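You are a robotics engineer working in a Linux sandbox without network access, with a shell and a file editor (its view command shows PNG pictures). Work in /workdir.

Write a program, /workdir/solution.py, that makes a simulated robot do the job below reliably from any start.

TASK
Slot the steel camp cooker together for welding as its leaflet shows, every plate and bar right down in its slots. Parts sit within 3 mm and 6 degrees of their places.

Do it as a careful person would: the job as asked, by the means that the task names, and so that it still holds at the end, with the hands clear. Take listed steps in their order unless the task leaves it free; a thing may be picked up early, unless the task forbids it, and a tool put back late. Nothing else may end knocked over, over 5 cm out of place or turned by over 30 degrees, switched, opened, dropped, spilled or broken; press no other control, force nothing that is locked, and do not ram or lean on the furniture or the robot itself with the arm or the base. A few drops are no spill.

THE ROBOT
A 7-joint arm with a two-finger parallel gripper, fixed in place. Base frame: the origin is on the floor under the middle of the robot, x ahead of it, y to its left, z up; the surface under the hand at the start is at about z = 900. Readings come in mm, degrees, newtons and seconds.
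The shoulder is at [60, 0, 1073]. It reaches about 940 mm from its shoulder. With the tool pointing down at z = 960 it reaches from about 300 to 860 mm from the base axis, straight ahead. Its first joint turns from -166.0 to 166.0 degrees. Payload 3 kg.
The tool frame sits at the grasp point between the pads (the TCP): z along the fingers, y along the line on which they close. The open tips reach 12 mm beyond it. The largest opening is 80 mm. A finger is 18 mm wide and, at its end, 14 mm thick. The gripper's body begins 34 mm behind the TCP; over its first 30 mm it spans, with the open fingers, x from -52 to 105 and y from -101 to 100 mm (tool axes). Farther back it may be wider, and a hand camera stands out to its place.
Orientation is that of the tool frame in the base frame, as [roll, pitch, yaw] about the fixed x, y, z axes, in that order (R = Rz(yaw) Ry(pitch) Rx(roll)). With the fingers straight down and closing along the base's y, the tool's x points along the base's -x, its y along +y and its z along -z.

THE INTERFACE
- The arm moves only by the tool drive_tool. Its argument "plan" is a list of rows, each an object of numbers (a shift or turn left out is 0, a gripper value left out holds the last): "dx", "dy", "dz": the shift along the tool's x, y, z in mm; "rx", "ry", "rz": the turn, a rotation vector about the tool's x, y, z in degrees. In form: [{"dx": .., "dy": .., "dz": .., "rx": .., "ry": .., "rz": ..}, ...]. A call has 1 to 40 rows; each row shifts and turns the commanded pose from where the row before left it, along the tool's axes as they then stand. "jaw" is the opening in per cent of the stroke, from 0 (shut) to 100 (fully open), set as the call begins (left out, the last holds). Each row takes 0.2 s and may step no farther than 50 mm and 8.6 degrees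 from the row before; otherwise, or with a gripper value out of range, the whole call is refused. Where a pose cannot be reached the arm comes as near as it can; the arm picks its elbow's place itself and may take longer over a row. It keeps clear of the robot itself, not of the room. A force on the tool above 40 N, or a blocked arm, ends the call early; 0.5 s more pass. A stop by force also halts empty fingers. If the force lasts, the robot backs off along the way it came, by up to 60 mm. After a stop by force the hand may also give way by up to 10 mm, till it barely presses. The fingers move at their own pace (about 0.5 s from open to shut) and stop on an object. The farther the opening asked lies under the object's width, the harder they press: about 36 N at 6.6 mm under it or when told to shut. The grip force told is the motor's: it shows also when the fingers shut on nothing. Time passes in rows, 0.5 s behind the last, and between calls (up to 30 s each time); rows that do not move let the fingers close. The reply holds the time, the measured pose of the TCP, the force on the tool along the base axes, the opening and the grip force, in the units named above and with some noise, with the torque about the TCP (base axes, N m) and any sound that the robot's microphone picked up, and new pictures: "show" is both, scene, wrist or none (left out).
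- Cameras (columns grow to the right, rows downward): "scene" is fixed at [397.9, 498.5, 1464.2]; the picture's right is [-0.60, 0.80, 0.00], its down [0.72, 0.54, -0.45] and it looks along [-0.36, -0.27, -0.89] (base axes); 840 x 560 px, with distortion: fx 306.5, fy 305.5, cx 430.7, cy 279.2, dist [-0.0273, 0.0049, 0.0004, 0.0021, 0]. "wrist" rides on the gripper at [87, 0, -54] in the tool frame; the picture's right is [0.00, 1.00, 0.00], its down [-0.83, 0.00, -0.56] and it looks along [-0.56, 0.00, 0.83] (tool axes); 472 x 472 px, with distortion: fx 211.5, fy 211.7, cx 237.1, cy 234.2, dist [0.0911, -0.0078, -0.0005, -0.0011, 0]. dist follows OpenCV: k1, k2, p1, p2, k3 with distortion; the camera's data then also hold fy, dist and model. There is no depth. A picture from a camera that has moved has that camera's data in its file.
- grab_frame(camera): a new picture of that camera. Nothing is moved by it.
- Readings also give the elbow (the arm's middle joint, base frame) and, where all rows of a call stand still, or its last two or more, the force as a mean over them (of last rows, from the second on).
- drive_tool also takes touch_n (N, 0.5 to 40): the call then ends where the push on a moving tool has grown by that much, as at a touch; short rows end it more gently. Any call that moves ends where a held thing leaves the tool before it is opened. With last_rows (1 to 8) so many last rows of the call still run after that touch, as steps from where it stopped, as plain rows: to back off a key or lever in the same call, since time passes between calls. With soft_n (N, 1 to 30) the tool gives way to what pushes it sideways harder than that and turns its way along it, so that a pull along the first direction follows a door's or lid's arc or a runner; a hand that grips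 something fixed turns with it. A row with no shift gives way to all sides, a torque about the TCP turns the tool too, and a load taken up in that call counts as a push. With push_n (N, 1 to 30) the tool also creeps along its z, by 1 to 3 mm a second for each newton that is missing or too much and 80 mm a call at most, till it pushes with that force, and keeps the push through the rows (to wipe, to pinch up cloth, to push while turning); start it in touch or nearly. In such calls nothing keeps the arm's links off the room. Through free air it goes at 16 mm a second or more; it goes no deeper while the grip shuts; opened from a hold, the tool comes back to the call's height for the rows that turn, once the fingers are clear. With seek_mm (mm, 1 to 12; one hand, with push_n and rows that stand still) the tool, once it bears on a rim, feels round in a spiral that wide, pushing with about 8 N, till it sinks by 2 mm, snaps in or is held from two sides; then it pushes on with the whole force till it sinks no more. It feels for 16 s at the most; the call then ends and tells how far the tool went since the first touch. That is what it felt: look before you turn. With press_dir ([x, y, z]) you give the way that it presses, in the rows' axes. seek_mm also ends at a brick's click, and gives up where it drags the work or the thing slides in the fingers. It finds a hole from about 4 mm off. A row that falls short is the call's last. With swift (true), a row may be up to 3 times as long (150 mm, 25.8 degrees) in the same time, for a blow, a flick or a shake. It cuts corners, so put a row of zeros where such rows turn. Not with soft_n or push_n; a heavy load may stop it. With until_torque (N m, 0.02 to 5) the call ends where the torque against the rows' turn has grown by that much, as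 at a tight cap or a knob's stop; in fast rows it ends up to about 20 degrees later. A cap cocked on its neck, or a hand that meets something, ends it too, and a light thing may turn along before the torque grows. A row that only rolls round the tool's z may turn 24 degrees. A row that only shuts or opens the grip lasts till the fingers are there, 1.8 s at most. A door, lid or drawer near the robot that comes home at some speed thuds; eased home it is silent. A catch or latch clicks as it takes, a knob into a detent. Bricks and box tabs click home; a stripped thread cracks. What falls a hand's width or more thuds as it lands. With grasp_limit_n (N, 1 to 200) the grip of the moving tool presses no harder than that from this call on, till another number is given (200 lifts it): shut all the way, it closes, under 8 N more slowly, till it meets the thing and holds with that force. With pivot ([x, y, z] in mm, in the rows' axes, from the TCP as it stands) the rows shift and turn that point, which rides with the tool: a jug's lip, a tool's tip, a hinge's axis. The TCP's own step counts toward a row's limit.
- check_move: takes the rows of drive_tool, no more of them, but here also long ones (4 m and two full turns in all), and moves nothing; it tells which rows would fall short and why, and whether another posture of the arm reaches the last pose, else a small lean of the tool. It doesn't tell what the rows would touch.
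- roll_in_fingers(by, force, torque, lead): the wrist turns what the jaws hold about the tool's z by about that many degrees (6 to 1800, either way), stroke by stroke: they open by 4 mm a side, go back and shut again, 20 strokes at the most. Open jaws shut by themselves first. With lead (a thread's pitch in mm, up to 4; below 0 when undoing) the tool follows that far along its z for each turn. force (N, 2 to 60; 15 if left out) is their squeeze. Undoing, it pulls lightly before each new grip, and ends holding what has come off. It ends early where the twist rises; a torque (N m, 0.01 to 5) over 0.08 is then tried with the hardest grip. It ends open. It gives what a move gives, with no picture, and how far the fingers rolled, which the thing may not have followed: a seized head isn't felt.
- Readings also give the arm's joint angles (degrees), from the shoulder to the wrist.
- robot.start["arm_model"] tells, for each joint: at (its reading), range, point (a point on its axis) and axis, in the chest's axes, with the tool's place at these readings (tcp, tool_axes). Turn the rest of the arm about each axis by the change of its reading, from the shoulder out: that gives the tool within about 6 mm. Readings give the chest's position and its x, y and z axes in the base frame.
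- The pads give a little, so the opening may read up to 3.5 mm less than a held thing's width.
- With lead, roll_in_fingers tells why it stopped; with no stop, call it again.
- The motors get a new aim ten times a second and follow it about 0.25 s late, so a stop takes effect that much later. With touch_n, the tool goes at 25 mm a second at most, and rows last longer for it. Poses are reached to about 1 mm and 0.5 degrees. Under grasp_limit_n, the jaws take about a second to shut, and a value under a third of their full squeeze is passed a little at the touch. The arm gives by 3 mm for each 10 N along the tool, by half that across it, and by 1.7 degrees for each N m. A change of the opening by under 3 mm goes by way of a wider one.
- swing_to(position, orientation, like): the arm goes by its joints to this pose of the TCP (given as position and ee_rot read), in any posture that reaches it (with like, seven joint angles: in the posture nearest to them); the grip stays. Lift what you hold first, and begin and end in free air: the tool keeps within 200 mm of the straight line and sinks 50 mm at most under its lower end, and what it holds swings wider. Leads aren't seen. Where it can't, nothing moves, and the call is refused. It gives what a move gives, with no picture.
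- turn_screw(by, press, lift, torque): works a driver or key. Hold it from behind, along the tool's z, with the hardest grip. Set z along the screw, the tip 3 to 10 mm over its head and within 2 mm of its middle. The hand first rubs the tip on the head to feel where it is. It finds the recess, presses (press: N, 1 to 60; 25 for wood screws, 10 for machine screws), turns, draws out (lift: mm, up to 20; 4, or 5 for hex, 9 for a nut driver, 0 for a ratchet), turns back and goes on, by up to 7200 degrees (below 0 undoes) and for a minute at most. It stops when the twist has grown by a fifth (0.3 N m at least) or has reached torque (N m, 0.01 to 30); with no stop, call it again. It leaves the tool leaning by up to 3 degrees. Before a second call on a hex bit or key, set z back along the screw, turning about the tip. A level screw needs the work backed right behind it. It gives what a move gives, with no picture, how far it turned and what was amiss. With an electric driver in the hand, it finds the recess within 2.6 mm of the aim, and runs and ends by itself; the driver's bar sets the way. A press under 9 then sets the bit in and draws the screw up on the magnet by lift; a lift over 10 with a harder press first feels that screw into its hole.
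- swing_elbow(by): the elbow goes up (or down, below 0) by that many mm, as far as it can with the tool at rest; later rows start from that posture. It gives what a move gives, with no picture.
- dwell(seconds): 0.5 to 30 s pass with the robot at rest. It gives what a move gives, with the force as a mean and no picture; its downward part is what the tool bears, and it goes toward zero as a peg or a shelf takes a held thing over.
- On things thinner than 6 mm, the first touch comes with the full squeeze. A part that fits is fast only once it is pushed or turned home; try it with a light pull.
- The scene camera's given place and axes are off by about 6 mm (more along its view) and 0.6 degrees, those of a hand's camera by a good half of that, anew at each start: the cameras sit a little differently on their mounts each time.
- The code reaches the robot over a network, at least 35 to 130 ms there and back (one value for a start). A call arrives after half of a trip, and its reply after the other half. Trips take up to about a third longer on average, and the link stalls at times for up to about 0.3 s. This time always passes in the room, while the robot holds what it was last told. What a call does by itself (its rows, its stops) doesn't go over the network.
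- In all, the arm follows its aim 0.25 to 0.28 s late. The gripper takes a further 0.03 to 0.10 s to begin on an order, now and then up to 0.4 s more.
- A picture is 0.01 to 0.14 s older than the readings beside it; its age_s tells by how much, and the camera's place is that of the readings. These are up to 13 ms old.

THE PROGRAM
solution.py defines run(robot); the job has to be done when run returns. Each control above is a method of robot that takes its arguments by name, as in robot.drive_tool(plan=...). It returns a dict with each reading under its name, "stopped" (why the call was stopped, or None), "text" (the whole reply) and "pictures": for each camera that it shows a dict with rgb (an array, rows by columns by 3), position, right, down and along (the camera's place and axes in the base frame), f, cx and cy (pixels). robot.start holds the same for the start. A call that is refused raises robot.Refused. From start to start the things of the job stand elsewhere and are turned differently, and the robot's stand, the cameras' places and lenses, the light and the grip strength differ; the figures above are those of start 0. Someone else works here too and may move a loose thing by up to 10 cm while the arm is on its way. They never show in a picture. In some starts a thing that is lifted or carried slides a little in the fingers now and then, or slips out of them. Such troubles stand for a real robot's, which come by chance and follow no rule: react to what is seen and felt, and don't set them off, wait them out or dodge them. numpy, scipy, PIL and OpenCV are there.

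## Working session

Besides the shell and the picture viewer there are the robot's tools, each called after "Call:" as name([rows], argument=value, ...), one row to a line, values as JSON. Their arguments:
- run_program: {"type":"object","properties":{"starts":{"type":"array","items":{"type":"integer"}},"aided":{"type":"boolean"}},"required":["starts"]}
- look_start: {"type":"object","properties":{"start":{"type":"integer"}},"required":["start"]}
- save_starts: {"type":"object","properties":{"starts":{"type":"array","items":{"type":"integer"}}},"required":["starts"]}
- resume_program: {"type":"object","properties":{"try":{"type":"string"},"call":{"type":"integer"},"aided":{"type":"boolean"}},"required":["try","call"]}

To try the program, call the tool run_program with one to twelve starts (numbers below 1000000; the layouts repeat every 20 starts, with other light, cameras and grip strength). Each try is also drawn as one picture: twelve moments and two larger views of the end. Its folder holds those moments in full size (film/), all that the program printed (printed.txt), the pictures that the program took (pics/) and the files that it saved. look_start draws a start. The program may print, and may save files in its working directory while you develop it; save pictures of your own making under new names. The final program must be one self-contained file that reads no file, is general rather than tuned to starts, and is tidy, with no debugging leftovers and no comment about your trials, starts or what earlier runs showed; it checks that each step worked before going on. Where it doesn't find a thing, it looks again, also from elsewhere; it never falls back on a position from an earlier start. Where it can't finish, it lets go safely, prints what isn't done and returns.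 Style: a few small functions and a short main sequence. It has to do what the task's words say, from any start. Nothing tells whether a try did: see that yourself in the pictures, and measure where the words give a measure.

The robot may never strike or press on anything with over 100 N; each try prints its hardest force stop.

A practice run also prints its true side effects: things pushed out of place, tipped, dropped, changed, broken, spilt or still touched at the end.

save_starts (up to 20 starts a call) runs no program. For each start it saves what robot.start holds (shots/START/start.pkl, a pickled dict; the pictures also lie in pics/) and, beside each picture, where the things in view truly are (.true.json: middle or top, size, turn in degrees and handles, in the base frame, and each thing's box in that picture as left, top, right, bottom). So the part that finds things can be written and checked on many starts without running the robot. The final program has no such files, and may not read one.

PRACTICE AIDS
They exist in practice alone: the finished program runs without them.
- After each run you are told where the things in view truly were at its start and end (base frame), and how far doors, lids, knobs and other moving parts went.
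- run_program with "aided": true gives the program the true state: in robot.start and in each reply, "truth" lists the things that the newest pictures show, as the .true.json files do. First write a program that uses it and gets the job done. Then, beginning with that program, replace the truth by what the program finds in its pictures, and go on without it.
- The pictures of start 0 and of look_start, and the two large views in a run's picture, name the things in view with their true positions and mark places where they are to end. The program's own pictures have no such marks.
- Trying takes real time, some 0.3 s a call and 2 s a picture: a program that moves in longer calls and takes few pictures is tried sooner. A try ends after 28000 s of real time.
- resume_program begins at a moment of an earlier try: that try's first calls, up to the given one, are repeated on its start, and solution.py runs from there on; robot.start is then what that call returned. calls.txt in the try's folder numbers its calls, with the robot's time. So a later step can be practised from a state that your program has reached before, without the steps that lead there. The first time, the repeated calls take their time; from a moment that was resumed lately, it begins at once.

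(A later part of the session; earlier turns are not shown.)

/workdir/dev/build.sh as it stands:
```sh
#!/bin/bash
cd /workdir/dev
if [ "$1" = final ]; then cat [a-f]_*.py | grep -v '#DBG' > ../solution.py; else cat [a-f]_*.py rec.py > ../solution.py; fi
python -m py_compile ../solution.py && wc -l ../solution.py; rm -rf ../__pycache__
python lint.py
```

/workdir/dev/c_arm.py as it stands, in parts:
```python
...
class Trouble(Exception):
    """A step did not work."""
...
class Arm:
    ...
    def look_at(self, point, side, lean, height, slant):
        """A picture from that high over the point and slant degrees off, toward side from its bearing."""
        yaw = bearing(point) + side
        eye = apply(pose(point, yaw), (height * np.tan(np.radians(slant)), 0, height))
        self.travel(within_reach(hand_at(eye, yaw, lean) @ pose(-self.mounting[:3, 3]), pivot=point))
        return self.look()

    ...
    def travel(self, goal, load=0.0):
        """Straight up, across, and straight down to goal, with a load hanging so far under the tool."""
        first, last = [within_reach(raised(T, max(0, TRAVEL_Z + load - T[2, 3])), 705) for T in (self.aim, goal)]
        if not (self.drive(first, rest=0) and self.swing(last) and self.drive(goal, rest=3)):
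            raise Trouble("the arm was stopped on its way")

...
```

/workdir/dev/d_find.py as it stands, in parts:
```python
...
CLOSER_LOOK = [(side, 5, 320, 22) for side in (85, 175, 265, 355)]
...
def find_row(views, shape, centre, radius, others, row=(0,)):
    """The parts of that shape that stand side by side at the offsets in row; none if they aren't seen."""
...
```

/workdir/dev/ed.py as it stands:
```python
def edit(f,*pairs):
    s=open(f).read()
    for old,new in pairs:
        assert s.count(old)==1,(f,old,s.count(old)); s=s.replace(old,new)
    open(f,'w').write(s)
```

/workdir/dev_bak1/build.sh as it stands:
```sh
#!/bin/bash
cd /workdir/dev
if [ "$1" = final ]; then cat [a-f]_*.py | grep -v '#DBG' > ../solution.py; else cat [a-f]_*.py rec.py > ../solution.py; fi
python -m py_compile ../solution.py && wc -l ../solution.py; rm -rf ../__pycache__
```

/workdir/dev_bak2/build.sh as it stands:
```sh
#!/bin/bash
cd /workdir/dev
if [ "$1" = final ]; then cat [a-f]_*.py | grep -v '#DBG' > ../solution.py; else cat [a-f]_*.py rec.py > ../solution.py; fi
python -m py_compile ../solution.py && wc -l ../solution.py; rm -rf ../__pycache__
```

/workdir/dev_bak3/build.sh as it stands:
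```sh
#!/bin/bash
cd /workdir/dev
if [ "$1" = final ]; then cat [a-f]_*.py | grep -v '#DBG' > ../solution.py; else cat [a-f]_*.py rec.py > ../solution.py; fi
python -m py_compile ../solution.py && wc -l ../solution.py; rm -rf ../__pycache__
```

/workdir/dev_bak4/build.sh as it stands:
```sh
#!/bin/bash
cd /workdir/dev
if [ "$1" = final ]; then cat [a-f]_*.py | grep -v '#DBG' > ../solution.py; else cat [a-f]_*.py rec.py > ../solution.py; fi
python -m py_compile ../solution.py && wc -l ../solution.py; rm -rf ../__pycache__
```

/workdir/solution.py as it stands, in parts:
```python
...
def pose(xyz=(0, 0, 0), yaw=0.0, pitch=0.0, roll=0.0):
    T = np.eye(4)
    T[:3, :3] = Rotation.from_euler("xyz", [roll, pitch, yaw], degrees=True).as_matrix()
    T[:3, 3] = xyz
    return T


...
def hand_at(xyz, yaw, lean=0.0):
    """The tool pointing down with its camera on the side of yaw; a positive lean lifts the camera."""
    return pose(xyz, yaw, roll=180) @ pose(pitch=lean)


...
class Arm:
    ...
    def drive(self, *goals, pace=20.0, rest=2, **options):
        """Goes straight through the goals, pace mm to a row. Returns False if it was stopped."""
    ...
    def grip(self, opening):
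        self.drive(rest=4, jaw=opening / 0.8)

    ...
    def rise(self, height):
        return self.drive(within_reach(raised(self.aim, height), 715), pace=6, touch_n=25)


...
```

Call:
run_program(starts=[28,48,61,62,63,64,65,66], aided=true)

```text
start 28: the program ran to its end; ended at 666 s after 343 calls; force stops 0; side effects: none; picture: runs/038_start28/film.png
truly, at the start (base frame, mm): cooker base middle [524.0, 536.0, 913.0], turned 41.0 degrees; fire grate middle [413.0, 431.0, 915.0], turned 50.0 degrees; side plate middle [302.0, 585.0, 960.0], turned -45.0 degrees; side plate middle [344.0, 627.0, 960.0], turned -45.0 degrees; door plate middle [387.0, 670.0, 954.0], turned -45.0 degrees; vent plate middle [429.0, 712.0, 954.0], turned -45.0 degrees; pot bar middle [638.0, 369.0, 919.0], turned -45.0 degrees; pot bar middle [673.0, 404.0, 919.0], turned -45.0 degrees; pot bar middle [709.0, 440.0, 919.0], turned -45.0 degrees
truly, at the end (base frame, mm): cooker base middle [524.0, 536.0, 913.0], turned 41.0 degrees; fire grate middle [524.0, 535.0, 934.0], turned -139.0 degrees; side plate middle [483.0, 500.0, 971.0], turned -49.0 degrees; side plate middle [566.0, 572.0, 971.0], turned -49.0 degrees; door plate middle [561.0, 494.0, 976.0], turned -139.0 degrees; vent plate middle [488.0, 577.0, 976.0], turned -139.0 degrees; pot bar middle [505.0, 558.0, 1024.0], turned -139.0 degrees; pot bar middle [524.0, 535.0, 1024.0], turned -139.0 degrees; pot bar middle [544.0, 513.0, 1024.0], turned -139.0 degrees; cooker leaflet middle [770.0, 777.0, 1220.0], turned -45.0 degrees; ear defenders middle [827.0, 615.0, 941.0], turned 45.0 degrees
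The cooker is slotted together.

start 48: the program ran to its end; ended at 732 s after 361 calls; force stops 0; side effects: none; picture: runs/038_start48/film.png
truly, at the start (base frame, mm): cooker base middle [524.0, 536.0, 913.0], turned 41.0 degrees; fire grate middle [414.0, 431.0, 915.0], turned 50.0 degrees; side plate middle [302.0, 585.0, 960.0], turned -45.0 degrees; side plate middle [344.0, 627.0, 960.0], turned -45.0 degrees; door plate middle [387.0, 670.0, 954.0], turned -45.0 degrees; vent plate middle [429.0, 712.0, 954.0], turned -45.0 degrees; pot bar middle [638.0, 369.0, 919.0], turned -45.0 degrees; pot bar middle [673.0, 404.0, 919.0], turned -45.0 degrees; pot bar middle [709.0, 440.0, 919.0], turned -45.0 degrees
truly, at the end (base frame, mm): cooker base middle [524.0, 536.0, 913.0], turned 41.0 degrees; fire grate middle [524.0, 536.0, 934.0], turned -139.0 degrees; side plate middle [483.0, 500.0, 971.0], turned -49.0 degrees; side plate middle [566.0, 572.0, 971.0], turned -49.0 degrees; door plate middle [561.0, 495.0, 976.0], turned -139.0 degrees; vent plate middle [489.0, 577.0, 976.0], turned -139.0 degrees; pot bar middle [505.0, 558.0, 1024.0], turned -139.0 degrees; pot bar middle [525.0, 536.0, 1024.0], turned -139.0 degrees; pot bar middle [545.0, 513.0, 1024.0], turned -139.0 degrees; cooker leaflet middle [770.0, 777.0, 1220.0], turned -45.0 degrees; ear defenders middle [827.0, 615.0, 941.0], turned 45.0 degrees
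grate: it is not in the fingers
The cooker is slotted together.

start 61: the program ran to its end; ended at 650 s after 340 calls; force stops 0; side effects: none; picture: runs/038_start61/film.png
truly, at the start (base frame, mm): cooker base middle [396.0, 414.0, 913.0], turned 53.0 degrees; fire grate middle [641.0, 188.0, 915.0], turned 121.0 degrees; side plate middle [267.0, 549.0, 960.0], turned -45.0 degrees; side plate middle [309.0, 592.0, 960.0], turned -45.0 degrees; door plate middle [351.0, 634.0, 954.0], turned -45.0 degrees; vent plate middle [394.0, 677.0, 954.0], turned -45.0 degrees; pot bar middle [602.0, 334.0, 919.0], turned -45.0 degrees; pot bar middle [638.0, 369.0, 919.0], turned -45.0 degrees; pot bar middle [673.0, 404.0, 919.0], turned -45.0 degrees
truly, at the end (base frame, mm): cooker base middle [396.0, 414.0, 913.0], turned 53.0 degrees; fire grate middle [396.0, 414.0, 934.0], turned -127.0 degrees; side plate middle [429.0, 458.0, 971.0], turned -36.0 degrees; side plate middle [363.0, 369.0, 971.0], turned -36.0 degrees; door plate middle [352.0, 446.0, 976.0], turned -127.0 degrees; vent plate middle [440.0, 381.0, 976.0], turned -127.0 degrees; pot bar middle [420.0, 396.0, 1024.0], turned -127.0 degrees; pot bar middle [396.0, 414.0, 1024.0], turned -127.0 degrees; pot bar middle [372.0, 431.0, 1024.0], turned -127.0 degrees; cooker leaflet middle [742.0, 740.0, 1220.0], turned -44.0 degrees
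The cooker is slotted together.

start 62: the program ran to its end; ended at 619 s after 322 calls; force stops 0; side effects: none; picture: runs/038_start62/film.png
truly, at the start (base frame, mm): cooker base middle [425.0, 438.0, 913.0], turned -137.0 degrees; fire grate middle [369.0, 170.0, 915.0], turned -3.0 degrees; side plate middle [161.0, 443.0, 960.0], turned -45.0 degrees; side plate middle [203.0, 486.0, 960.0], turned -45.0 degrees; door plate middle [245.0, 528.0, 954.0], turned -45.0 degrees; vent plate middle [288.0, 571.0, 954.0], turned -45.0 degrees; pot bar middle [496.0, 228.0, 919.0], turned -45.0 degrees; pot bar middle [532.0, 263.0, 919.0], turned -45.0 degrees; pot bar middle [567.0, 298.0, 919.0], turned -45.0 degrees; cooker leaflet middle [628.0, 635.0, 1220.0], turned -45.0 degrees
truly, at the end (base frame, mm): cooker base middle [425.0, 438.0, 913.0], turned -137.0 degrees; fire grate middle [425.0, 438.0, 934.0], turned 42.0 degrees; side plate middle [385.0, 401.0, 971.0], turned -47.0 degrees; side plate middle [466.0, 475.0, 971.0], turned -47.0 degrees; door plate middle [462.0, 398.0, 976.0], turned -137.0 degrees; vent plate middle [388.0, 479.0, 976.0], turned -137.0 degrees; pot bar middle [405.0, 460.0, 1024.0], turned -138.0 degrees; pot bar middle [425.0, 438.0, 1024.0], turned -137.0 degrees; pot bar middle [445.0, 416.0, 1024.0], turned -137.0 degrees; cooker leaflet middle [628.0, 635.0, 1220.0], turned -45.0 degrees; ear defenders middle [686.0, 474.0, 941.0], turned 45.0 degrees
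truly, parts that move: left workbench drawer slides from 0 (shut) to 415 (open) mm: 0 at the start, 0 to 0 on the way, 0 at the end
The cooker is slotted together.

start 63: the program ran to its end; ended at 991 s after 504 calls; force stops 0; side effects: none; picture: runs/038_start63/film.png
truly, at the start (base frame, mm): cooker base middle [430.0, 418.0, 913.0], turned -47.0 degrees; fire grate middle [457.0, 192.0, 915.0], turned 102.0 degrees; side plate middle [196.0, 479.0, 960.0], turned -45.0 degrees; side plate middle [238.0, 521.0, 960.0], turned -45.0 degrees; door plate middle [281.0, 564.0, 954.0], turned -45.0 degrees; vent plate middle [323.0, 606.0, 954.0], turned -45.0 degrees; pot bar middle [532.0, 263.0, 919.0], turned -45.0 degrees; pot bar middle [567.0, 298.0, 919.0], turned -45.0 degrees; pot bar middle [602.0, 334.0, 919.0], turned -45.0 degrees
truly, at the end (base frame, mm): cooker base middle [430.0, 418.0, 913.0], turned -47.0 degrees; fire grate middle [430.0, 418.0, 934.0], turned 132.0 degrees; side plate middle [393.0, 458.0, 971.0], turned -137.0 degrees; side plate middle [467.0, 377.0, 971.0], turned -137.0 degrees; door plate middle [390.0, 381.0, 976.0], turned -47.0 degrees; vent plate middle [471.0, 455.0, 976.0], turned -47.0 degrees; pot bar middle [452.0, 438.0, 1024.0], turned -47.0 degrees; pot bar middle [430.0, 418.0, 1024.0], turned -47.0 degrees; pot bar middle [408.0, 398.0, 1024.0], turned -47.0 degrees; cooker leaflet middle [664.0, 671.0, 1220.0], turned -45.0 degrees; ear defenders middle [721.0, 509.0, 941.0], turned 45.0 degrees; knurled lock nut middle [691.0, 132.0, 1021.0], turned -45.0 degrees; new grinding disc middle [691.0, 132.0, 1011.0], turned -45.0 degrees
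truly, parts that move: left workbench drawer slides from 0 (shut) to 415 (open) mm: 0 at the start, 0 to 0 on the way, 0 at the end
grate: it is no longer where it was
grate: the arm was stopped on its way
grate: the arm was stopped on its way
vent plate: the arm was stopped on its way
vent plate: it is no longer where it was
The cooker is slotted together.

start 64: the program ran to its end; ended at 730 s after 369 calls; force stops 0; side effects: none; picture: runs/038_start64/film.png
truly, at the start (base frame, mm): cooker base middle [500.0, 440.0, 913.0], turned 50.0 degrees; fire grate middle [370.0, 218.0, 915.0], turned 65.0 degrees; side plate middle [231.0, 443.0, 960.0], turned -45.0 degrees; side plate middle [274.0, 486.0, 960.0], turned -45.0 degrees; door plate middle [316.0, 528.0, 954.0], turned -45.0 degrees; vent plate middle [359.0, 571.0, 954.0], turned -45.0 degrees; pot bar middle [567.0, 228.0, 919.0], turned -45.0 degrees; pot bar middle [603.0, 263.0, 919.0], turned -45.0 degrees; pot bar middle [638.0, 298.0, 919.0], turned -45.0 degrees
truly, at the end (base frame, mm): cooker base middle [500.0, 440.0, 913.0], turned 50.0 degrees; fire grate middle [500.0, 440.0, 934.0], turned -130.0 degrees; side plate middle [535.0, 483.0, 971.0], turned -39.0 degrees; side plate middle [465.0, 398.0, 971.0], turned -39.0 degrees; door plate middle [458.0, 475.0, 976.0], turned 50.0 degrees; vent plate middle [543.0, 405.0, 976.0], turned -130.0 degrees; pot bar middle [523.0, 422.0, 1024.0], turned -130.0 degrees; pot bar middle [500.0, 440.0, 1024.0], turned -130.0 degrees; pot bar middle [477.0, 459.0, 1024.0], turned -130.0 degrees; cooker leaflet middle [699.0, 635.0, 1220.0], turned -45.0 degrees; ear defenders middle [757.0, 474.0,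 941.0], turned 45.0 degrees; knurled lock nut middle [726.0, 97.0, 1021.0], turned -45.0 degrees
grate: it is no longer where it was
The cooker is slotted together.

start 65: the program ran to its end; ended at 674 s after 343 calls; force stops 0; side effects: none; picture: runs/038_start65/film.png
truly, at the start (base frame, mm): cooker base middle [550.0, 486.0, 913.0], turned -125.0 degrees; fire grate middle [556.0, 226.0, 915.0], turned -139.0 degrees; side plate middle [302.0, 514.0, 960.0], turned -45.0 degrees; side plate middle [344.0, 556.0, 960.0], turned -45.0 degrees; door plate middle [387.0, 599.0, 954.0], turned -45.0 degrees; vent plate middle [429.0, 641.0, 954.0], turned -45.0 degrees; pot bar middle [638.0, 298.0, 919.0], turned -45.0 degrees; pot bar middle [673.0, 334.0, 919.0], turned -45.0 degrees; pot bar middle [709.0, 369.0, 919.0], turned -45.0 degrees
truly, at the end (base frame, mm): cooker base middle [550.0, 486.0, 913.0], turned -125.0 degrees; fire grate middle [549.0, 486.0, 934.0], turned 54.0 degrees; side plate middle [581.0, 531.0, 971.0], turned -35.0 degrees; side plate middle [517.0, 441.0, 971.0], turned -35.0 degrees; door plate middle [504.0, 518.0, 976.0], turned -126.0 degrees; vent plate middle [594.0, 454.0, 976.0], turned 55.0 degrees; pot bar middle [573.0, 469.0, 1024.0], turned -125.0 degrees; pot bar middle [549.0, 486.0, 1024.0], turned -125.0 degrees; pot bar middle [525.0, 503.0, 1024.0], turned -125.0 degrees; cooker leaflet middle [791.0, 688.0, 1220.0], turned -45.0 degrees; ear defenders middle [827.0, 544.0, 941.0], turned 45.0 degrees
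The cooker is slotted together.

start 66: the program ran to its end; ended at 645 s after 334 calls; force stops 0; side effects: none; picture: runs/038_start66/film.png
truly, at the start (base frame, mm): cooker base middle [564.0, 498.0, 913.0], turned -40.0 degrees; fire grate middle [663.0, 194.0, 915.0], turned 174.0 degrees; side plate middle [337.0, 549.0, 960.0], turned -45.0 degrees; side plate middle [380.0, 592.0, 960.0], turned -45.0 degrees; door plate middle [422.0, 634.0, 954.0], turned -45.0 degrees; vent plate middle [465.0, 677.0, 954.0], turned -45.0 degrees; pot bar middle [673.0, 334.0, 919.0], turned -45.0 degrees; pot bar middle [709.0, 369.0, 919.0], turned -45.0 degrees; pot bar middle [744.0, 404.0, 919.0], turned -45.0 degrees
truly, at the end (base frame, mm): cooker base middle [564.0, 498.0, 913.0], turned -40.0 degrees; fire grate middle [565.0, 497.0, 934.0], turned 139.0 degrees; side plate middle [522.0, 534.0, 971.0], turned -130.0 degrees; side plate middle [606.0, 462.0, 971.0], turned -130.0 degrees; door plate middle [529.0, 455.0, 976.0], turned -40.0 degrees; vent plate middle [600.0, 540.0, 976.0], turned 140.0 degrees; pot bar middle [583.0, 521.0, 1024.0], turned -40.0 degrees; pot bar middle [564.0, 498.0, 1024.0], turned -40.0 degrees; pot bar middle [545.0, 475.0, 1024.0], turned -40.0 degrees; cooker leaflet middle [805.0, 741.0, 1220.0], turned -45.0 degrees; ear defenders middle [863.0, 580.0, 941.0], turned 45.0 degrees
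The cooker is slotted together.
```

```bash
cd /workdir/dev; grep -n -B3 "TROUBLE" ../runs/038_start63/notes.txt | cut -c1-230; grep -c "split swing" ../runs/038_*/notes.txt
```

```text
21- plan 3.549136312204824 [  0.     0.    -8.16 180.    -7.     0.  ]
22- pick fit [456.71 192.05 927.99  -0.05  -0.27  12.2 ] 0.84
23- pick fit [456.85 191.22 927.99  -0.06  -0.27  13.19] 0.14
24:TROUBLE it is no longer where it was 95
--
30- pick fit [457.93 125.12 929.52  -0.17  -0.08  10.25] 0.78
31- closed [ 0.27 -0.03  0.    0.05  0.08  0.3 ] [-0.34  0.07  0.25 -0.01 -0.03 -0.07] 62.8
32-  STOP stopped in row 7: the held thing left the tool; the commanded  [ 481.1  128.3 1057.1 -179.7  -13.5 -170. ] [-0.8   0.2   0.8   0.01  0.    0.03]
33:TROUBLE the arm was stopped on its way 126
--
39- pick fit [481.68 134.29 929.56   0.05  -0.05   0.6 ] 0.79
40- closed [-0.11  0.1   0.46 -0.15  0.15 -0.2 ] [-0.07 -0.11  0.2  -0.03  0.01  0.02] 62.9
41-  STOP stopped in row 7: the held thing left the tool; the commanded  [ 481.5  134.7 1052.3  179.8   -0.1 -179.3] [-0.1  -1.1   0.7   0.01 -0.08  0.02]
42:TROUBLE the arm was stopped on its way 157
--
97- pick fit [ 323.55  606.11 1003.27    0.01    0.    134.96] 0.78
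98- closed [ 0.04 -0.17  0.27 -0.29 -0.   -0.24] [ 0.21 -0.17  0.14  0.06  0.08 -0.01] 3.9
99-  STOP stopped in row 7: the held thing left the tool; the commanded  [ 323.4  606.4 1110.4  179.8    0.   -44.8] [-0.7  -0.8   0.2   0.03 -0.02 -0.04]
100:TROUBLE the arm was stopped on its way 278
--
105- pick fit [ 278.6   560.51 1008.63  -39.86   -0.04  134.88] 0.8
106- pick fit [ 278.52  560.42 1008.71  -39.91    0.01  134.94] 0.76
107- pick fit [ 323.11  606.04 1032.02   -0.07    0.01  134.98] 0.46
108:TROUBLE it is no longer where it was 308
../runs/038_start28/notes.txt:3
../runs/038_start48/notes.txt:2
../runs/038_start61/notes.txt:0
../runs/038_start62/notes.txt:0
../runs/038_start63/notes.txt:0
../runs/038_start64/notes.txt:0
../runs/038_start65/notes.txt:0
../runs/038_start66/notes.txt:3
```

```bash
cd /workdir/dev; grep -n -B4 -A3 "split swing" ../runs/038_start66/notes.txt | cut -c1-200; grep -i "refus" ../runs/038_start66/calls.txt | head -5; sed -n 100,116p ../runs/038_start63/notes.txt | cut -c1-200; grep -h "cannot get there" ../runs/021_start28/printed.txt | head -1
```

```text
56- pick fit [ 464.61  676.01 1004.35    0.05    0.03  134.85] 0.98
57- pick fit [ 464.31  676.24 1004.23    0.05    0.03  134.79] 0.84
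58- pick fit [ 464.33  676.15 1004.28    0.05    0.03  134.77] 0.96
59- closed [-0.8   0.46 -0.01 -0.02  0.13 -0.13] [ 0.24  0.21  0.01  0.09 -0.03 -0.03] 3.7
60:  split swing
61:  split swing
62:  split swing
63- in hand [-0.02  0.52 -0.17  0.   -0.02 -0.04] 1.03 true (array([-0.02,  0.53, -0.07]), 3) 3.7 161
64- base moved [-0.27 -0.73 -0.    0.   -0.   -0.05] 0.82
65-  at 3 [ -0.36  -0.22 108.8    0.68   0.01   0.09] [ 0.09  0.1  -4.49  0.01  0.   -0.02]
TROUBLE the arm was stopped on its way 278
  askew [(0.86, [279.0, 560.0, 1009.0, -40.0, 0.0, 135.0]), (0.61, [278.0, 559.0, 1006.0, -42.0, 0.0, 135.0])]
 found False [ 278.69  560.24 1008.64  -39.84    0.06  135.02]
 plan 47.385664923233335 [  0.   0. -16. 180. -20.   0.]
 pick fit [ 278.32  560.65 1008.59  -39.85   -0.03  134.91] 0.78
 pick fit [ 278.6   560.51 1008.63  -39.86   -0.04  134.88] 0.8
 pick fit [ 278.52  560.42 1008.71  -39.91    0.01  134.94] 0.76
 pick fit [ 323.11  606.04 1032.02   -0.07    0.01  134.98] 0.46
TROUBLE it is no longer where it was 308
  askew [(0.91, [324.0, 605.0, 1003.0, 0.0, -0.0, 135.0]), (0.36, [345.0, 595.0, 1023.0, 0.0, 0.0, 135.0])]
 found False [ 324.14  605.03 1002.92    0.04   -0.06  134.92]
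 plan 0.12631379324082048 [  0.   0. -24. 180.   0. 180.]
 pick fit [ 324.57  605.34 1003.05    0.12   -0.07  135.  ] 0.9
 pick fit [ 324.36  605.39 1003.21    0.1    -0.08  134.97] 0.96
 pick fit [ 324.64  605.22 1003.37   -0.01   -0.07  134.98] 0.81
 closed [-0.83  0.47  0.17 -0.01 -0.03  0.38] [ 0.32 -0.07  0.07  0.13  0.13  0.07] 3.8
 in hand [ 0.12 -0.33  0.36  0.03  0.06 -0.01] 0.96 true (array([0.18, 0.38, 0.43]), 0) 3.8 344
vent plate: the arm cannot get there: it found no way there; nothing moved
```

```bash
cd /workdir; cp -r dev dev_bak5; cd dev; ./build.sh >/dev/null; cat >> ../solution.py <<'EOF'
def run(robot):
    robot.start=robot.drive_tool(plan=[{"dz":0}],show="wrist"); arm=Arm(robot); wall=pose((675,100.3,900),-90); height=100
    arm.rise(60); arm.grip(40)
    for hm,z0,comp in [(20,0.3,6),(25,0.3,6),(30,0.3,6),(34,0.3,6)]:
        hand=pose((0, 0, 0.7), roll=-6.5) @ hand_at((0, -20, 12), 180)
        arm.drive(wall@pose((0,112,60))@hand,wall@pose((0,112,3))@hand,pace=8)
        arm.drive(wall@pose((0,104,z0))@hand,pace=2)
        hand=hand@inv(arm.tool)@arm.aim
        out=[];path=[]
        for d in [0,15,30,45,50,55,60,65,70,75,80]:
            a=np.radians(d)
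            arc=[wall@pose((0,(height-comp)*np.cos(b)+3*np.sin(b),(height-comp)*np.sin(b)+z0*np.cos(b)),roll=np.interp(np.degrees(b),(0,20,20+hm,65,90),(0,0,hm,hm,6)))@hand for b in np.linspace(np.radians(out[-1][0]) if out else 0,a,3)]
            path+=arc
            ok=arm.drive(*arc,pace=2,rest=3,touch_n=30 if d==0 else 12); f=arm.load; N=f[0]*np.cos(a)+f[2]*np.sin(a); out.append((d,int(N),int(-f[0]*np.sin(a)+f[2]*np.cos(a))))
            if N<2 or not ok: break
        if N>2: arm.drive(*path[-4::-1],pace=3)
        print(hm,z0,comp,out,ok)
        arm.drive(pose((12,0,5))@arm.aim,pace=4)
EOF
```

```text
(no output)
```

Call:
resume_program(try="025_start53", call=198, aided=true)

```text
start 53: the program ran to its end; ended at 544 s after 31 calls; force stops 0; side effects: none; picture: runs/039_start53/film.png
truly, at the start (base frame, mm): cooker base middle [534.0, -98.0, 913.0], turned -83.0 degrees; fire grate middle [740.0, -58.0, 915.0], turned -111.0 degrees; side plate middle [477.0, 100.0, 960.0], turned -90.0 degrees; side plate middle [537.0, 100.0, 960.0], turned -90.0 degrees; door plate middle [597.0, 100.0, 954.0], turned -90.0 degrees; vent plate middle [657.0, 100.0, 954.0], turned -90.0 degrees; pot bar middle [562.0, -290.0, 919.0], turned -90.0 degrees; pot bar middle [612.0, -290.0, 919.0], turned -90.0 degrees; pot bar middle [662.0, -290.0, 919.0], turned -90.0 degrees
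truly, at the end (base frame, mm): cooker base middle [534.0, -98.0, 913.0], turned -83.0 degrees; fire grate middle [740.0, -58.0, 915.0], turned -111.0 degrees; side plate middle [540.0, -152.0, 971.0], turned -174.0 degrees; side plate middle [527.0, -43.0, 971.0], turned -173.0 degrees; door plate middle [597.0, 100.0, 954.0], turned -90.0 degrees; vent plate middle [726.0, 101.0, 902.0], turned -90.0 degrees; pot bar middle [562.0, -290.0, 919.0], turned -90.0 degrees; pot bar middle [612.0, -290.0, 919.0], turned -90.0 degrees; pot bar middle [662.0, -290.0, 919.0], turned -90.0 degrees; cooker leaflet middle [944.0, -95.0, 1220.0], turned -90.0 degrees; ear defenders middle [870.0, -250.0, 941.0], turned 0.0 degrees
20 0.3 6 [(0, 19, -1), (15, 16, -2), (30, 16, -2), (45, 0, 0)] True
25 0.3 6 [(0, 18, 0), (15, 20, -2), (30, 19, -2), (45, 15, -1), (50, 0, 0)] True
30 0.3 6 [(0, 19, 0), (15, 17, -2), (30, 15, -2), (45, 0, 0)] True
34 0.3 6 [(0, 17, 1), (15, 17, -2), (30, 0, 0)] True
```

```bash
cd /workdir/dev; python - <<'EOF'
from ed import edit
edit('c_arm.py',('''raise Trouble("the arm was stopped on its way")''','''raise Trouble(f"the arm did not get there ({self.now['stopped'] or 'out of reach'})")'''))
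EOF
./build.sh final; grep -n "note\|fmt\|DBG\|truth\|open(\|pickle\|\.log" ../solution.py; grep -n "#" ../solution.py | grep -v -- "-----"; awk 'length>120' ../solution.py | wc -l; tail -32 ../solution.py; ls ../runs | sed 's/.*start//' | sort -n | uniq | tr '\n' ' '; ls ../shots 2>/dev/null | sort -n | tail -1
```

```text
1090 ../solution.py
670:# Palm, wrist and camera with a margin, as corners of boxes in the tool frame.
888:# The leaflet's order. Seat: the part's pose on the base. Entry: how far it travels in its slots.
3
                self.attempt(part, step)
            except Trouble as trouble:
                print(f"{step.name}: {trouble}")
                part.failures += 1
            else:
                part.at = self.base.at @ step.seat
                self.loose.remove(part)
                return self.mounted.append(part)
        raise Trouble(f"the {step.name} could not be put in")

    def inspect(self):
        views = self.look_around(self.base)
        amiss = [step.name for part, step in zip(self.mounted, STEPS) if not self.is_seated(views, part, step)]
        print("Not seen right down in its slots: " + ", ".join(amiss) if amiss else "The cooker is slotted together.")

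    def give_up(self, trouble):
        if self.hand.holds():
            self.put_back()
        self.arm.rise(max(30, TRAVEL_Z - self.arm.tool[2, 3]))
        missing = [step.name for step in STEPS[len(self.mounted):]] or ["the last look at the cooker"]
        print(f"Stopped because {trouble}. Not done: {', '.join(missing)}.")


def run(robot):
    cooker = Cooker(Arm(robot))
    try:
        cooker.survey()
        for step in STEPS:
            cooker.mount(step)
        cooker.inspect()
    except Trouble as trouble:
        cooker.give_up(trouble)
0 1 2 3 6 8 10 11 13 15 16 17 19 21 23 24 25 27 28 29 30 32 34 36 38 39 40 41 42 43 44 45 46 47 48 49 50 51 52 53 54 55 60 61 62 63 64 65 66 67 19
```

```bash
cd /workdir/dev; awk 'length>120' ../solution.py
```

```text
            yield from (place @ pose((0, 0, 0), 0, *tilt) for tilt in itertools.product((0, -12, 12, -24, 24), repeat=2))
                found = find_row([arm.look_at(spot, *how) for how in CLOSER_LOOK], shape, spot, 360, [base, *parts], row)
            free = max((s for s in (-38, -12, 12, 38) if abs(s - np.clip(y, -50, 50)) < 20), key=lambda s: min(abs(taken - s)))
```

```bash
cd /workdir/dev; python - <<'EOF'
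from ed import edit
edit('d_find.py',
("""            yield from (place @ pose((0, 0, 0), 0, *tilt) for tilt in itertools.product((0, -12, 12, -24, 24), repeat=2))
""","""            for pitch, roll in itertools.product((0, -12, 12, -24, 24), repeat=2):
                yield place @ pose(pitch=pitch, roll=roll)
"""),
("""                found = find_row([arm.look_at(spot, *how) for how in CLOSER_LOOK], shape, spot, 360, [base, *parts], row)
""","""                closer = [arm.look_at(spot, *how) for how in CLOSER_LOOK]
                found = find_row(closer, shape, spot, 360, [base, *parts], row)
"""))
edit('e_job.py',
("""            free = max((s for s in (-38, -12, 12, 38) if abs(s - np.clip(y, -50, 50)) < 20), key=lambda s: min(abs(taken - s)))
""","""            spots = [spot for spot in (-38, -12, 12, 38) if abs(spot - np.clip(y, -50, 50)) < 20]
            free = max(spots, key=lambda spot: min(abs(taken - spot)))
"""),
("""                return self.mounted.append(part)
""","""                self.mounted.append(part)
                return
"""))
EOF
./build.sh final
```

```text
1094 ../solution.py
```

Call:
run_program(starts=[100,101,102,103,104,105,106,107,108,109])

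```text
start 100: the program ran to its end; ended at 964 s after 514 calls; force stops 0; side effects: none; picture: runs/040_start100/film.png
truly, at the start (base frame, mm): cooker base middle [437.0, 383.0, 913.0], turned 128.0 degrees; fire grate middle [424.0, 135.0, 915.0], turned -142.0 degrees; side plate middle [196.0, 408.0, 960.0], turned -45.0 degrees; side plate middle [238.0, 450.0, 960.0], turned -45.0 degrees; door plate middle [281.0, 493.0, 954.0], turned -45.0 degrees; vent plate middle [323.0, 535.0, 954.0], turned -45.0 degrees; pot bar middle [532.0, 192.0, 919.0], turned -45.0 degrees; pot bar middle [567.0, 228.0, 919.0], turned -45.0 degrees; pot bar middle [602.0, 263.0, 919.0], turned -45.0 degrees; knurled lock nut middle [691.0, 62.0, 1021.0], turned -45.0 degrees; new grinding disc middle [691.0, 62.0, 1011.0], turned -45.0 degrees; burnt brush block middle [602.0, -27.0, 914.0], turned -45.0 degrees; clogged dust filter middle [645.0, -69.0, 914.0], turned -45.0 degrees
truly, at the end (base frame, mm): cooker base middle [437.0, 383.0, 913.0], turned 128.0 degrees; fire grate middle [437.0, 383.0, 934.0], turned 128.0 degrees; side plate middle [404.0, 426.0, 971.0], turned -142.0 degrees; side plate middle [471.0, 339.0, 971.0], turned -142.0 degrees; door plate middle [394.0, 349.0, 976.0], turned 128.0 degrees; vent plate middle [481.0, 416.0, 976.0], turned -52.0 degrees; pot bar middle [461.0, 401.0, 1024.0], turned -52.0 degrees; pot bar middle [437.0, 383.0, 1024.0], turned -52.0 degrees; pot bar middle [414.0, 365.0, 1024.0], turned -52.0 degrees; cooker leaflet middle [664.0, 606.0, 1220.0], turned -46.0 degrees; ear defenders middle [721.0, 438.0, 941.0], turned 45.0 degrees
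grate: the arm did not get there (stopped in row 8: the held thing left the tool; the commanded pose is now the measured one)
first side plate: it does not enter its slots
first pot bar: it is not in the fingers
The cooker is slotted together.

start 101: the program ran to its end; ended at 741 s after 321 calls; force stops 0; side effects: none; picture: runs/040_start101/film.png
truly, at the start (base frame, mm): cooker base middle [396.0, 414.0, 913.0], turned 53.0 degrees; fire grate middle [641.0, 188.0, 915.0], turned 121.0 degrees; side plate middle [267.0, 549.0, 960.0], turned -45.0 degrees; side plate middle [309.0, 592.0, 960.0], turned -45.0 degrees; door plate middle [352.0, 634.0, 954.0], turned -45.0 degrees; vent plate middle [394.0, 677.0, 954.0], turned -45.0 degrees; pot bar middle [603.0, 334.0, 919.0], turned -45.0 degrees; pot bar middle [638.0, 369.0, 919.0], turned -45.0 degrees; pot bar middle [673.0, 404.0, 919.0], turned -45.0 degrees
truly, at the end (base frame, mm): cooker base middle [396.0, 414.0, 913.0], turned 53.0 degrees; fire grate middle [396.0, 414.0, 934.0], turned -127.0 degrees; side plate middle [241.0, 517.0, 925.0], turned -45.0 degrees; side plate middle [429.0, 458.0, 971.0], turned -37.0 degrees; door plate middle [352.0, 634.0, 954.0], turned -45.0 degrees; vent plate middle [394.0, 677.0, 954.0], turned -45.0 degrees; pot bar middle [603.0, 334.0, 919.0], turned -45.0 degrees; pot bar middle [638.0, 369.0, 919.0], turned -45.0 degrees; pot bar middle [673.0, 404.0, 919.0], turned -45.0 degrees
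first side plate: the arm did not get there (stopped in row 9: the held thing left the tool; the commanded pose is now the measured one)
first side plate: it is not to be seen where it can be picked up
second side plate: it is not to be seen where it can be picked up
second side plate: it is not to be seen where it can be picked up
second side plate: it is not to be seen where it can be picked up
second side plate: it is not to be seen where it can be picked up
second side plate: it is not to be seen where it can be picked up
second side plate: it is not to be seen where it can be picked up
second side plate: it is not to be seen where it can be picked up
second side plate: it is not to be seen where it can be picked up
second side plate: it is not to be seen where it can be picked up
second side plate: it is not to be seen where it can be picked up
Stopped because the second side plate could not be put in. Not done: second side plate, vent plate, door plate, first pot bar, second pot bar, third pot bar.

start 102: the program ran to its end; ended at 10 s after 8 calls; force stops 0; side effects: none; picture: runs/040_start102/film.png
truly, at the start (base frame, mm): cooker base middle [425.0, 438.0, 913.0], turned -137.0 degrees; fire grate middle [369.0, 170.0, 915.0], turned -3.0 degrees; side plate middle [161.0, 443.0, 960.0], turned -45.0 degrees; side plate middle [203.0, 486.0, 960.0], turned -45.0 degrees; door plate middle [245.0, 528.0, 954.0], turned -45.0 degrees; vent plate middle [288.0, 571.0, 954.0], turned -45.0 degrees; pot bar middle [496.0, 228.0, 919.0], turned -45.0 degrees; pot bar middle [532.0, 263.0, 919.0], turned -45.0 degrees; pot bar middle [567.0, 298.0, 919.0], turned -45.0 degrees; cooker leaflet middle [628.0, 635.0, 1220.0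], turned -45.0 degrees
truly, at the end (base frame, mm): cooker base middle [425.0, 438.0, 913.0], turned -137.0 degrees; fire grate middle [369.0, 170.0, 915.0], turned -3.0 degrees; side plate middle [161.0, 443.0, 960.0], turned -45.0 degrees; side plate middle [203.0, 486.0, 960.0], turned -45.0 degrees; door plate middle [245.0, 528.0, 954.0], turned -45.0 degrees; vent plate middle [288.0, 571.0, 954.0], turned -45.0 degrees; pot bar middle [496.0, 228.0, 919.0], turned -45.0 degrees; pot bar middle [532.0, 263.0, 919.0], turned -45.0 degrees; pot bar middle [567.0, 298.0, 919.0], turned -45.0 degrees
Stopped because the arm did not get there (out of reach). Not done: grate, first side plate, second side plate, vent plate, door plate, first pot bar, second pot bar, third pot bar.

start 103: the program ran to its end; ended at 641 s after 327 calls; force stops 0; side effects: none; picture: runs/040_start103/film.png
truly, at the start (base frame, mm): cooker base middle [430.0, 418.0, 913.0], turned -47.0 degrees; fire grate middle [457.0, 192.0, 915.0], turned 102.0 degrees; side plate middle [196.0, 479.0, 960.0], turned -45.0 degrees; side plate middle [238.0, 521.0, 960.0], turned -45.0 degrees; door plate middle [281.0, 564.0, 954.0], turned -45.0 degrees; vent plate middle [323.0, 606.0, 954.0], turned -45.0 degrees; pot bar middle [532.0, 263.0, 919.0], turned -45.0 degrees; pot bar middle [567.0, 298.0, 919.0], turned -45.0 degrees; pot bar middle [602.0, 334.0, 919.0], turned -45.0 degrees; knurled lock nut middle [691.0, 132.0, 1021.0], turned -45.0 degrees; new grinding disc middle [691.0, 132.0, 1011.0], turned -45.0 degrees; burnt brush block middle [602.0, 44.0, 914.0], turned -45.0 degrees; clogged dust filter middle [645.0, 1.0, 914.0], turned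 -45.0 degrees
truly, at the end (base frame, mm): cooker base middle [430.0, 418.0, 913.0], turned -47.0 degrees; fire grate middle [430.0, 418.0, 934.0], turned -47.0 degrees; side plate middle [393.0, 458.0, 971.0], turned -138.0 degrees; side plate middle [467.0, 377.0, 971.0], turned -138.0 degrees; door plate middle [389.0, 380.0, 976.0], turned -47.0 degrees; vent plate middle [471.0, 455.0, 976.0], turned -48.0 degrees; pot bar middle [452.0, 437.0, 1024.0], turned -47.0 degrees; pot bar middle [430.0, 417.0, 1024.0], turned -47.0 degrees; pot bar middle [408.0, 398.0, 1024.0], turned -47.0 degrees; cooker leaflet middle [664.0, 671.0, 1220.0], turned -45.0 degrees; ear defenders middle [721.0, 509.0, 941.0], turned 45.0 degrees
The cooker is slotted together.

start 104: the program ran to its end; ended at 671 s after 358 calls; force stops 0; side effects: none; picture: runs/040_start104/film.png
truly, at the start (base frame, mm): cooker base middle [500.0, 441.0, 913.0], turned 51.0 degrees; fire grate middle [370.0, 218.0, 915.0], turned 65.0 degrees; side plate middle [231.0, 443.0, 960.0], turned -45.0 degrees; side plate middle [274.0, 486.0, 960.0], turned -45.0 degrees; door plate middle [316.0, 528.0, 954.0], turned -45.0 degrees; vent plate middle [359.0, 571.0, 954.0], turned -45.0 degrees; pot bar middle [567.0, 228.0, 919.0], turned -45.0 degrees; pot bar middle [602.0, 263.0, 919.0], turned -45.0 degrees; pot bar middle [638.0, 298.0, 919.0], turned -45.0 degrees; cooker leaflet middle [699.0, 635.0, 1220.0], turned -45.0 degrees
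truly, at the end (base frame, mm): cooker base middle [500.0, 441.0, 913.0], turned 50.0 degrees; fire grate middle [500.0, 440.0, 934.0], turned 51.0 degrees; side plate middle [535.0, 483.0, 971.0], turned -40.0 degrees; side plate middle [465.0, 398.0, 971.0], turned -40.0 degrees; door plate middle [458.0, 475.0, 976.0], turned 51.0 degrees; vent plate middle [542.0, 405.0, 976.0], turned -129.0 degrees; pot bar middle [523.0, 421.0, 1024.0], turned -129.0 degrees; pot bar middle [499.0, 440.0, 1024.0], turned -129.0 degrees; pot bar middle [477.0, 459.0, 1024.0], turned -130.0 degrees; cooker leaflet middle [699.0, 635.0, 1220.0], turned -45.0 degrees; ear defenders middle [757.0, 474.0, 941.0], turned 45.0 degrees
truly, parts that move: left workbench drawer slides from 0 (shut) to 415 (open) mm: 0 at the start, 0 to 0 on the way, 0 at the end
The cooker is slotted together.

start 105: the program ran to its end; ended at 615 s after 315 calls; force stops 0; side effects: none; picture: runs/040_start105/film.png
truly, at the start (base frame, mm): cooker base middle [550.0, 486.0, 913.0], turned -126.0 degrees; fire grate middle [556.0, 226.0, 915.0], turned -140.0 degrees; side plate middle [302.0, 514.0, 960.0], turned -45.0 degrees; side plate middle [344.0, 556.0, 960.0], turned -45.0 degrees; door plate middle [387.0, 599.0, 954.0], turned -45.0 degrees; vent plate middle [429.0, 641.0, 954.0], turned -45.0 degrees; pot bar middle [638.0, 298.0, 919.0], turned -45.0 degrees; pot bar middle [673.0, 334.0, 919.0], turned -45.0 degrees; pot bar middle [709.0, 369.0, 919.0], turned -45.0 degrees; burnt brush block middle [709.0, 79.0, 914.0], turned -45.0 degrees; knurled lock nut middle [797.0, 167.0, 1021.0], turned -45.0 degrees; clogged dust filter middle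 [751.0, 37.0, 914.0], turned -45.0 degrees; new grinding disc middle [797.0, 167.0, 1011.0], turned -45.0 degrees
truly, at the end (base frame, mm): cooker base middle [550.0, 486.0, 913.0], turned -126.0 degrees; fire grate middle [550.0, 487.0, 934.0], turned 54.0 degrees; side plate middle [582.0, 531.0, 971.0], turned -35.0 degrees; side plate middle [518.0, 442.0, 971.0], turned -35.0 degrees; door plate middle [505.0, 518.0, 976.0], turned -125.0 degrees; vent plate middle [595.0, 455.0, 976.0], turned 55.0 degrees; pot bar middle [574.0, 469.0, 1024.0], turned -125.0 degrees; pot bar middle [549.0, 486.0, 1024.0], turned -125.0 degrees; pot bar middle [526.0, 504.0, 1024.0], turned -126.0 degrees; ear defenders middle [827.0, 544.0, 941.0], turned 45.0 degrees; new grinding disc middle [797.0, 167.0, 1011.0], turned -45.0 degrees
The cooker is slotted together.

start 106: the program ran to its end; ended at 716 s after 387 calls; force stops 0; side effects: none; picture: runs/040_start106/film.png
truly, at the start (base frame, mm): cooker base middle [564.0, 498.0, 913.0], turned -40.0 degrees; fire grate middle [663.0, 194.0, 915.0], turned 174.0 degrees; side plate middle [337.0, 549.0, 960.0], turned -45.0 degrees; side plate middle [380.0, 592.0, 960.0], turned -45.0 degrees; door plate middle [422.0, 634.0, 954.0], turned -45.0 degrees; vent plate middle [465.0, 677.0, 954.0], turned -45.0 degrees; pot bar middle [673.0, 334.0, 919.0], turned -45.0 degrees; pot bar middle [709.0, 369.0, 919.0], turned -45.0 degrees; pot bar middle [744.0, 404.0, 919.0], turned -45.0 degrees; burnt brush block middle [744.0, 114.0, 914.0], turned -45.0 degrees; clogged dust filter middle [786.0, 72.0, 914.0], turned -45.0 degrees
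truly, at the end (base frame, mm): cooker base middle [564.0, 497.0, 913.0], turned -40.0 degrees; fire grate middle [564.0, 497.0, 934.0], turned 139.0 degrees; side plate middle [522.0, 533.0, 971.0], turned -131.0 degrees; side plate middle [606.0, 462.0, 971.0], turned -131.0 degrees; door plate middle [529.0, 456.0, 976.0], turned -40.0 degrees; vent plate middle [599.0, 539.0, 976.0], turned 140.0 degrees; pot bar middle [583.0, 520.0, 1024.0], turned -40.0 degrees; pot bar middle [564.0, 497.0, 1024.0], turned -40.0 degrees; pot bar middle [544.0, 475.0, 1024.0], turned -40.0 degrees; ear defenders middle [863.0, 580.0, 941.0], turned 45.0 degrees
vent plate: it does not enter its slots
The cooker is slotted together.

start 107: the program ran to its end; ended at 661 s after 339 calls; force stops 0; side effects: none; picture: runs/040_start107/film.png
truly, at the start (base frame, mm): cooker base middle [433.0, 373.0, 913.0], turned -52.0 degrees; fire grate middle [447.0, 150.0, 915.0], turned -36.0 degrees; side plate middle [231.0, 443.0, 960.0], turned -45.0 degrees; side plate middle [274.0, 486.0, 960.0], turned -45.0 degrees; door plate middle [316.0, 528.0, 954.0], turned -45.0 degrees; vent plate middle [359.0, 571.0, 954.0], turned -45.0 degrees; pot bar middle [567.0, 228.0, 919.0], turned -45.0 degrees; pot bar middle [603.0, 263.0, 919.0], turned -45.0 degrees; pot bar middle [638.0, 298.0, 919.0], turned -45.0 degrees; knurled lock nut middle [726.0, 97.0, 1021.0], turned -45.0 degrees; new grinding disc middle [726.0, 97.0, 1011.0], turned -45.0 degrees; burnt brush block middle [638.0, 8.0, 914.0], turned -45.0 degrees; clogged dust filter middle [680.0, -34.0, 914.0], turned -45.0 degrees
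truly, at the end (base frame, mm): cooker base middle [433.0, 373.0, 913.0], turned -52.0 degrees; fire grate middle [433.0, 373.0, 934.0], turned 128.0 degrees; side plate middle [398.0, 416.0, 971.0], turned -142.0 degrees; side plate middle [467.0, 330.0, 971.0], turned -142.0 degrees; door plate middle [389.0, 339.0, 976.0], turned -52.0 degrees; vent plate middle [475.0, 408.0, 976.0], turned -52.0 degrees; pot bar middle [456.0, 391.0, 1024.0], turned -52.0 degrees; pot bar middle [432.0, 373.0, 1024.0], turned -52.0 degrees; pot bar middle [409.0, 355.0, 1024.0], turned -52.0 degrees; cooker leaflet middle [699.0, 635.0, 1220.0], turned -45.0 degrees; ear defenders middle [757.0, 474.0, 941.0], turned 45.0 degrees; knurled lock nut middle [726.0, 97.0, 1021.0], turned -45.0 degrees; new grinding disc middle [726.0, 97.0, 1011.0], turned -45.0 degrees
truly, parts that move: left workbench drawer slides from 0 (shut) to 415 (open) mm: 0 at the start, 0 to 0 on the way, 0 at the end
The cooker is slotted together.

start 108: the program ran to its end; ended at 882 s after 434 calls; force stops 0; side effects: none; picture: runs/040_start108/film.png
truly, at the start (base frame, mm): cooker base middle [524.0, 536.0, 913.0], turned 41.0 degrees; fire grate middle [413.0, 431.0, 915.0], turned 50.0 degrees; side plate middle [302.0, 585.0, 960.0], turned -45.0 degrees; side plate middle [344.0, 627.0, 960.0], turned -45.0 degrees; door plate middle [387.0, 670.0, 954.0], turned -45.0 degrees; vent plate middle [429.0, 712.0, 954.0], turned -45.0 degrees; pot bar middle [638.0, 369.0, 919.0], turned -45.0 degrees; pot bar middle [673.0, 404.0, 919.0], turned -45.0 degrees; pot bar middle [709.0, 440.0, 919.0], turned -45.0 degrees
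truly, at the end (base frame, mm): cooker base middle [524.0, 536.0, 913.0], turned 41.0 degrees; fire grate middle [525.0, 536.0, 934.0], turned -138.0 degrees; side plate middle [483.0, 499.0, 971.0], turned -49.0 degrees; side plate middle [565.0, 572.0, 971.0], turned -49.0 degrees; door plate middle [560.0, 494.0, 976.0], turned -138.0 degrees; vent plate middle [488.0, 577.0, 976.0], turned -138.0 degrees; pot bar middle [504.0, 558.0, 1024.0], turned -138.0 degrees; pot bar middle [524.0, 536.0, 1024.0], turned -138.0 degrees; pot bar middle [544.0, 513.0, 1024.0], turned -139.0 degrees; cooker leaflet middle [770.0, 777.0, 1220.0], turned -45.0 degrees; ear defenders middle [827.0, 615.0, 941.0], turned 45.0 degrees
door plate: it is no longer where it was
third pot bar: the arm did not get there (the held thing left the tool; the commanded pose is now the measured one)
The cooker is slotted together.

start 109: the program ran to its end; ended at 612 s after 322 calls; force stops 0; side effects: none; picture: runs/040_start109/film.png
truly, at the start (base frame, mm): cooker base middle [453.0, 386.0, 913.0], turned -52.0 degrees; fire grate middle [493.0, 135.0, 915.0], turned 110.0 degrees; side plate middle [231.0, 443.0, 960.0], turned -45.0 degrees; side plate middle [274.0, 486.0, 960.0], turned -45.0 degrees; door plate middle [316.0, 528.0, 954.0], turned -45.0 degrees; vent plate middle [359.0, 571.0, 954.0], turned -45.0 degrees; pot bar middle [567.0, 228.0, 919.0], turned -45.0 degrees; pot bar middle [602.0, 263.0, 919.0], turned -45.0 degrees; pot bar middle [638.0, 298.0, 919.0], turned -45.0 degrees; knurled lock nut middle [726.0, 97.0, 1021.0], turned -45.0 degrees; new grinding disc middle [726.0, 97.0, 1011.0], turned -45.0 degrees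; burnt brush block middle [638.0, 8.0, 914.0], turned -45.0 degrees
truly, at the end (base frame, mm): cooker base middle [453.0, 386.0, 913.0], turned -52.0 degrees; fire grate middle [453.0, 387.0, 934.0], turned -52.0 degrees; side plate middle [420.0, 430.0, 971.0], turned -142.0 degrees; side plate middle [487.0, 343.0, 971.0], turned -142.0 degrees; door plate middle [409.0, 352.0, 976.0], turned -52.0 degrees; vent plate middle [496.0, 420.0, 976.0], turned -52.0 degrees; pot bar middle [476.0, 405.0, 1024.0], turned -52.0 degrees; pot bar middle [453.0, 386.0, 1024.0], turned -52.0 degrees; pot bar middle [430.0, 368.0, 1024.0], turned -53.0 degrees; ear defenders middle [757.0, 474.0, 941.0], turned 45.0 degrees; knurled lock nut middle [726.0, 97.0, 1021.0], turned -45.0 degrees; new grinding disc middle [726.0, 97.0, 1011.0], turned -45.0 degrees
The cooker is slotted together.
```

```bash
cd /workdir/dev; cat ../runs/040_start102/calls.txt; ls ../runs/040_start102/pics ../runs/040_start101/film; ls ../runs/040_start101/pics | tail -8; python - <<'EOF'
import cv2,glob,numpy as np
f=sorted(glob.glob('/workdir/runs/040_start101/pics/*wrist.png'))[-4:]
cv2.imwrite('/workdir/pics/o.png',np.hstack([cv2.imread(x) for x in f]))
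EOF
```

```text
1 0.1 s grab_frame
2 4.2 s drive_tool
3 6.2 s swing_to
4 9.2 s drive_tool
5 9.9 s drive_tool
../runs/040_start101/film:
00_0s.png
01_19s.png
02_58s.png
03_82s.png
04_107s.png
05_138s.png
06_188s.png
07_258s.png
08_333s.png
09_438s.png
10_599s.png
11_741s.png

../runs/040_start102/pics:
000_scene.json
000_scene.png
000_wrist.json
000_wrist.png
001_scene.json
001_scene.png
352_wrist.json
352_wrist.png
356_wrist.json
356_wrist.png
360_wrist.json
360_wrist.png
364_wrist.json
364_wrist.png
```

View /workdir/pics/o.png

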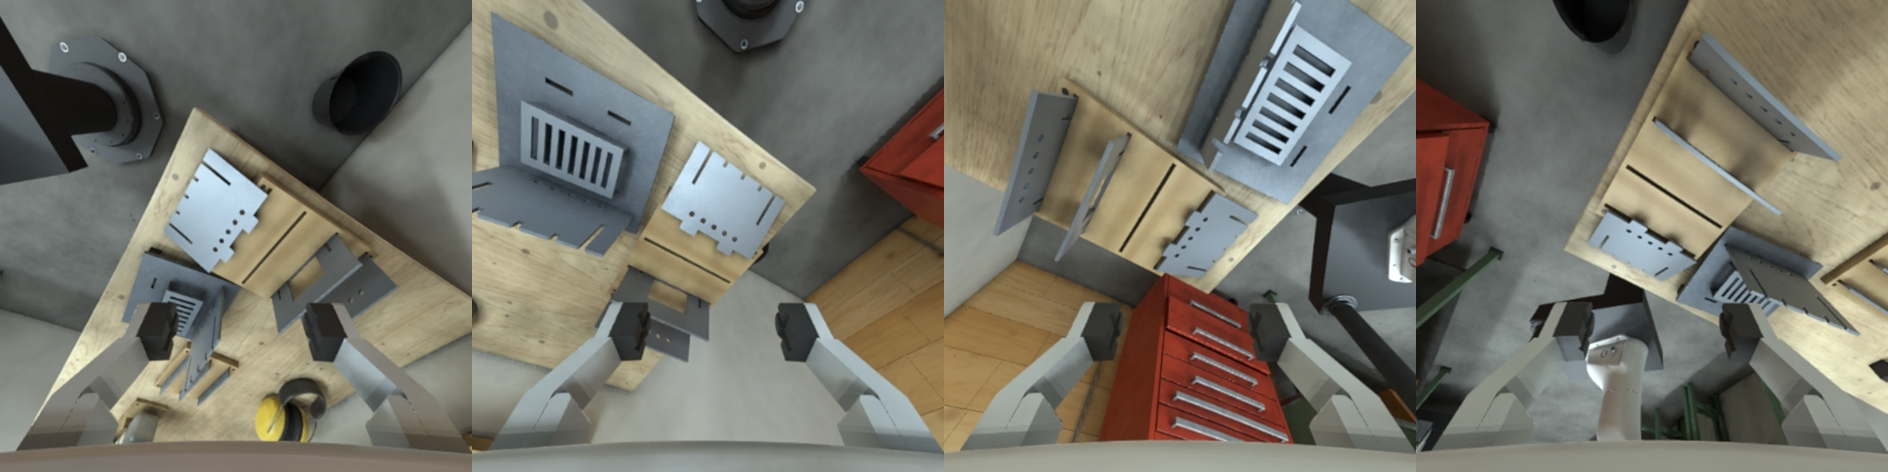

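```bash
cd /workdir/dev; cp ../solution.py ../final_v1.py; ./build.sh
```

```text
1154 ../solution.py
unused true_parts
```

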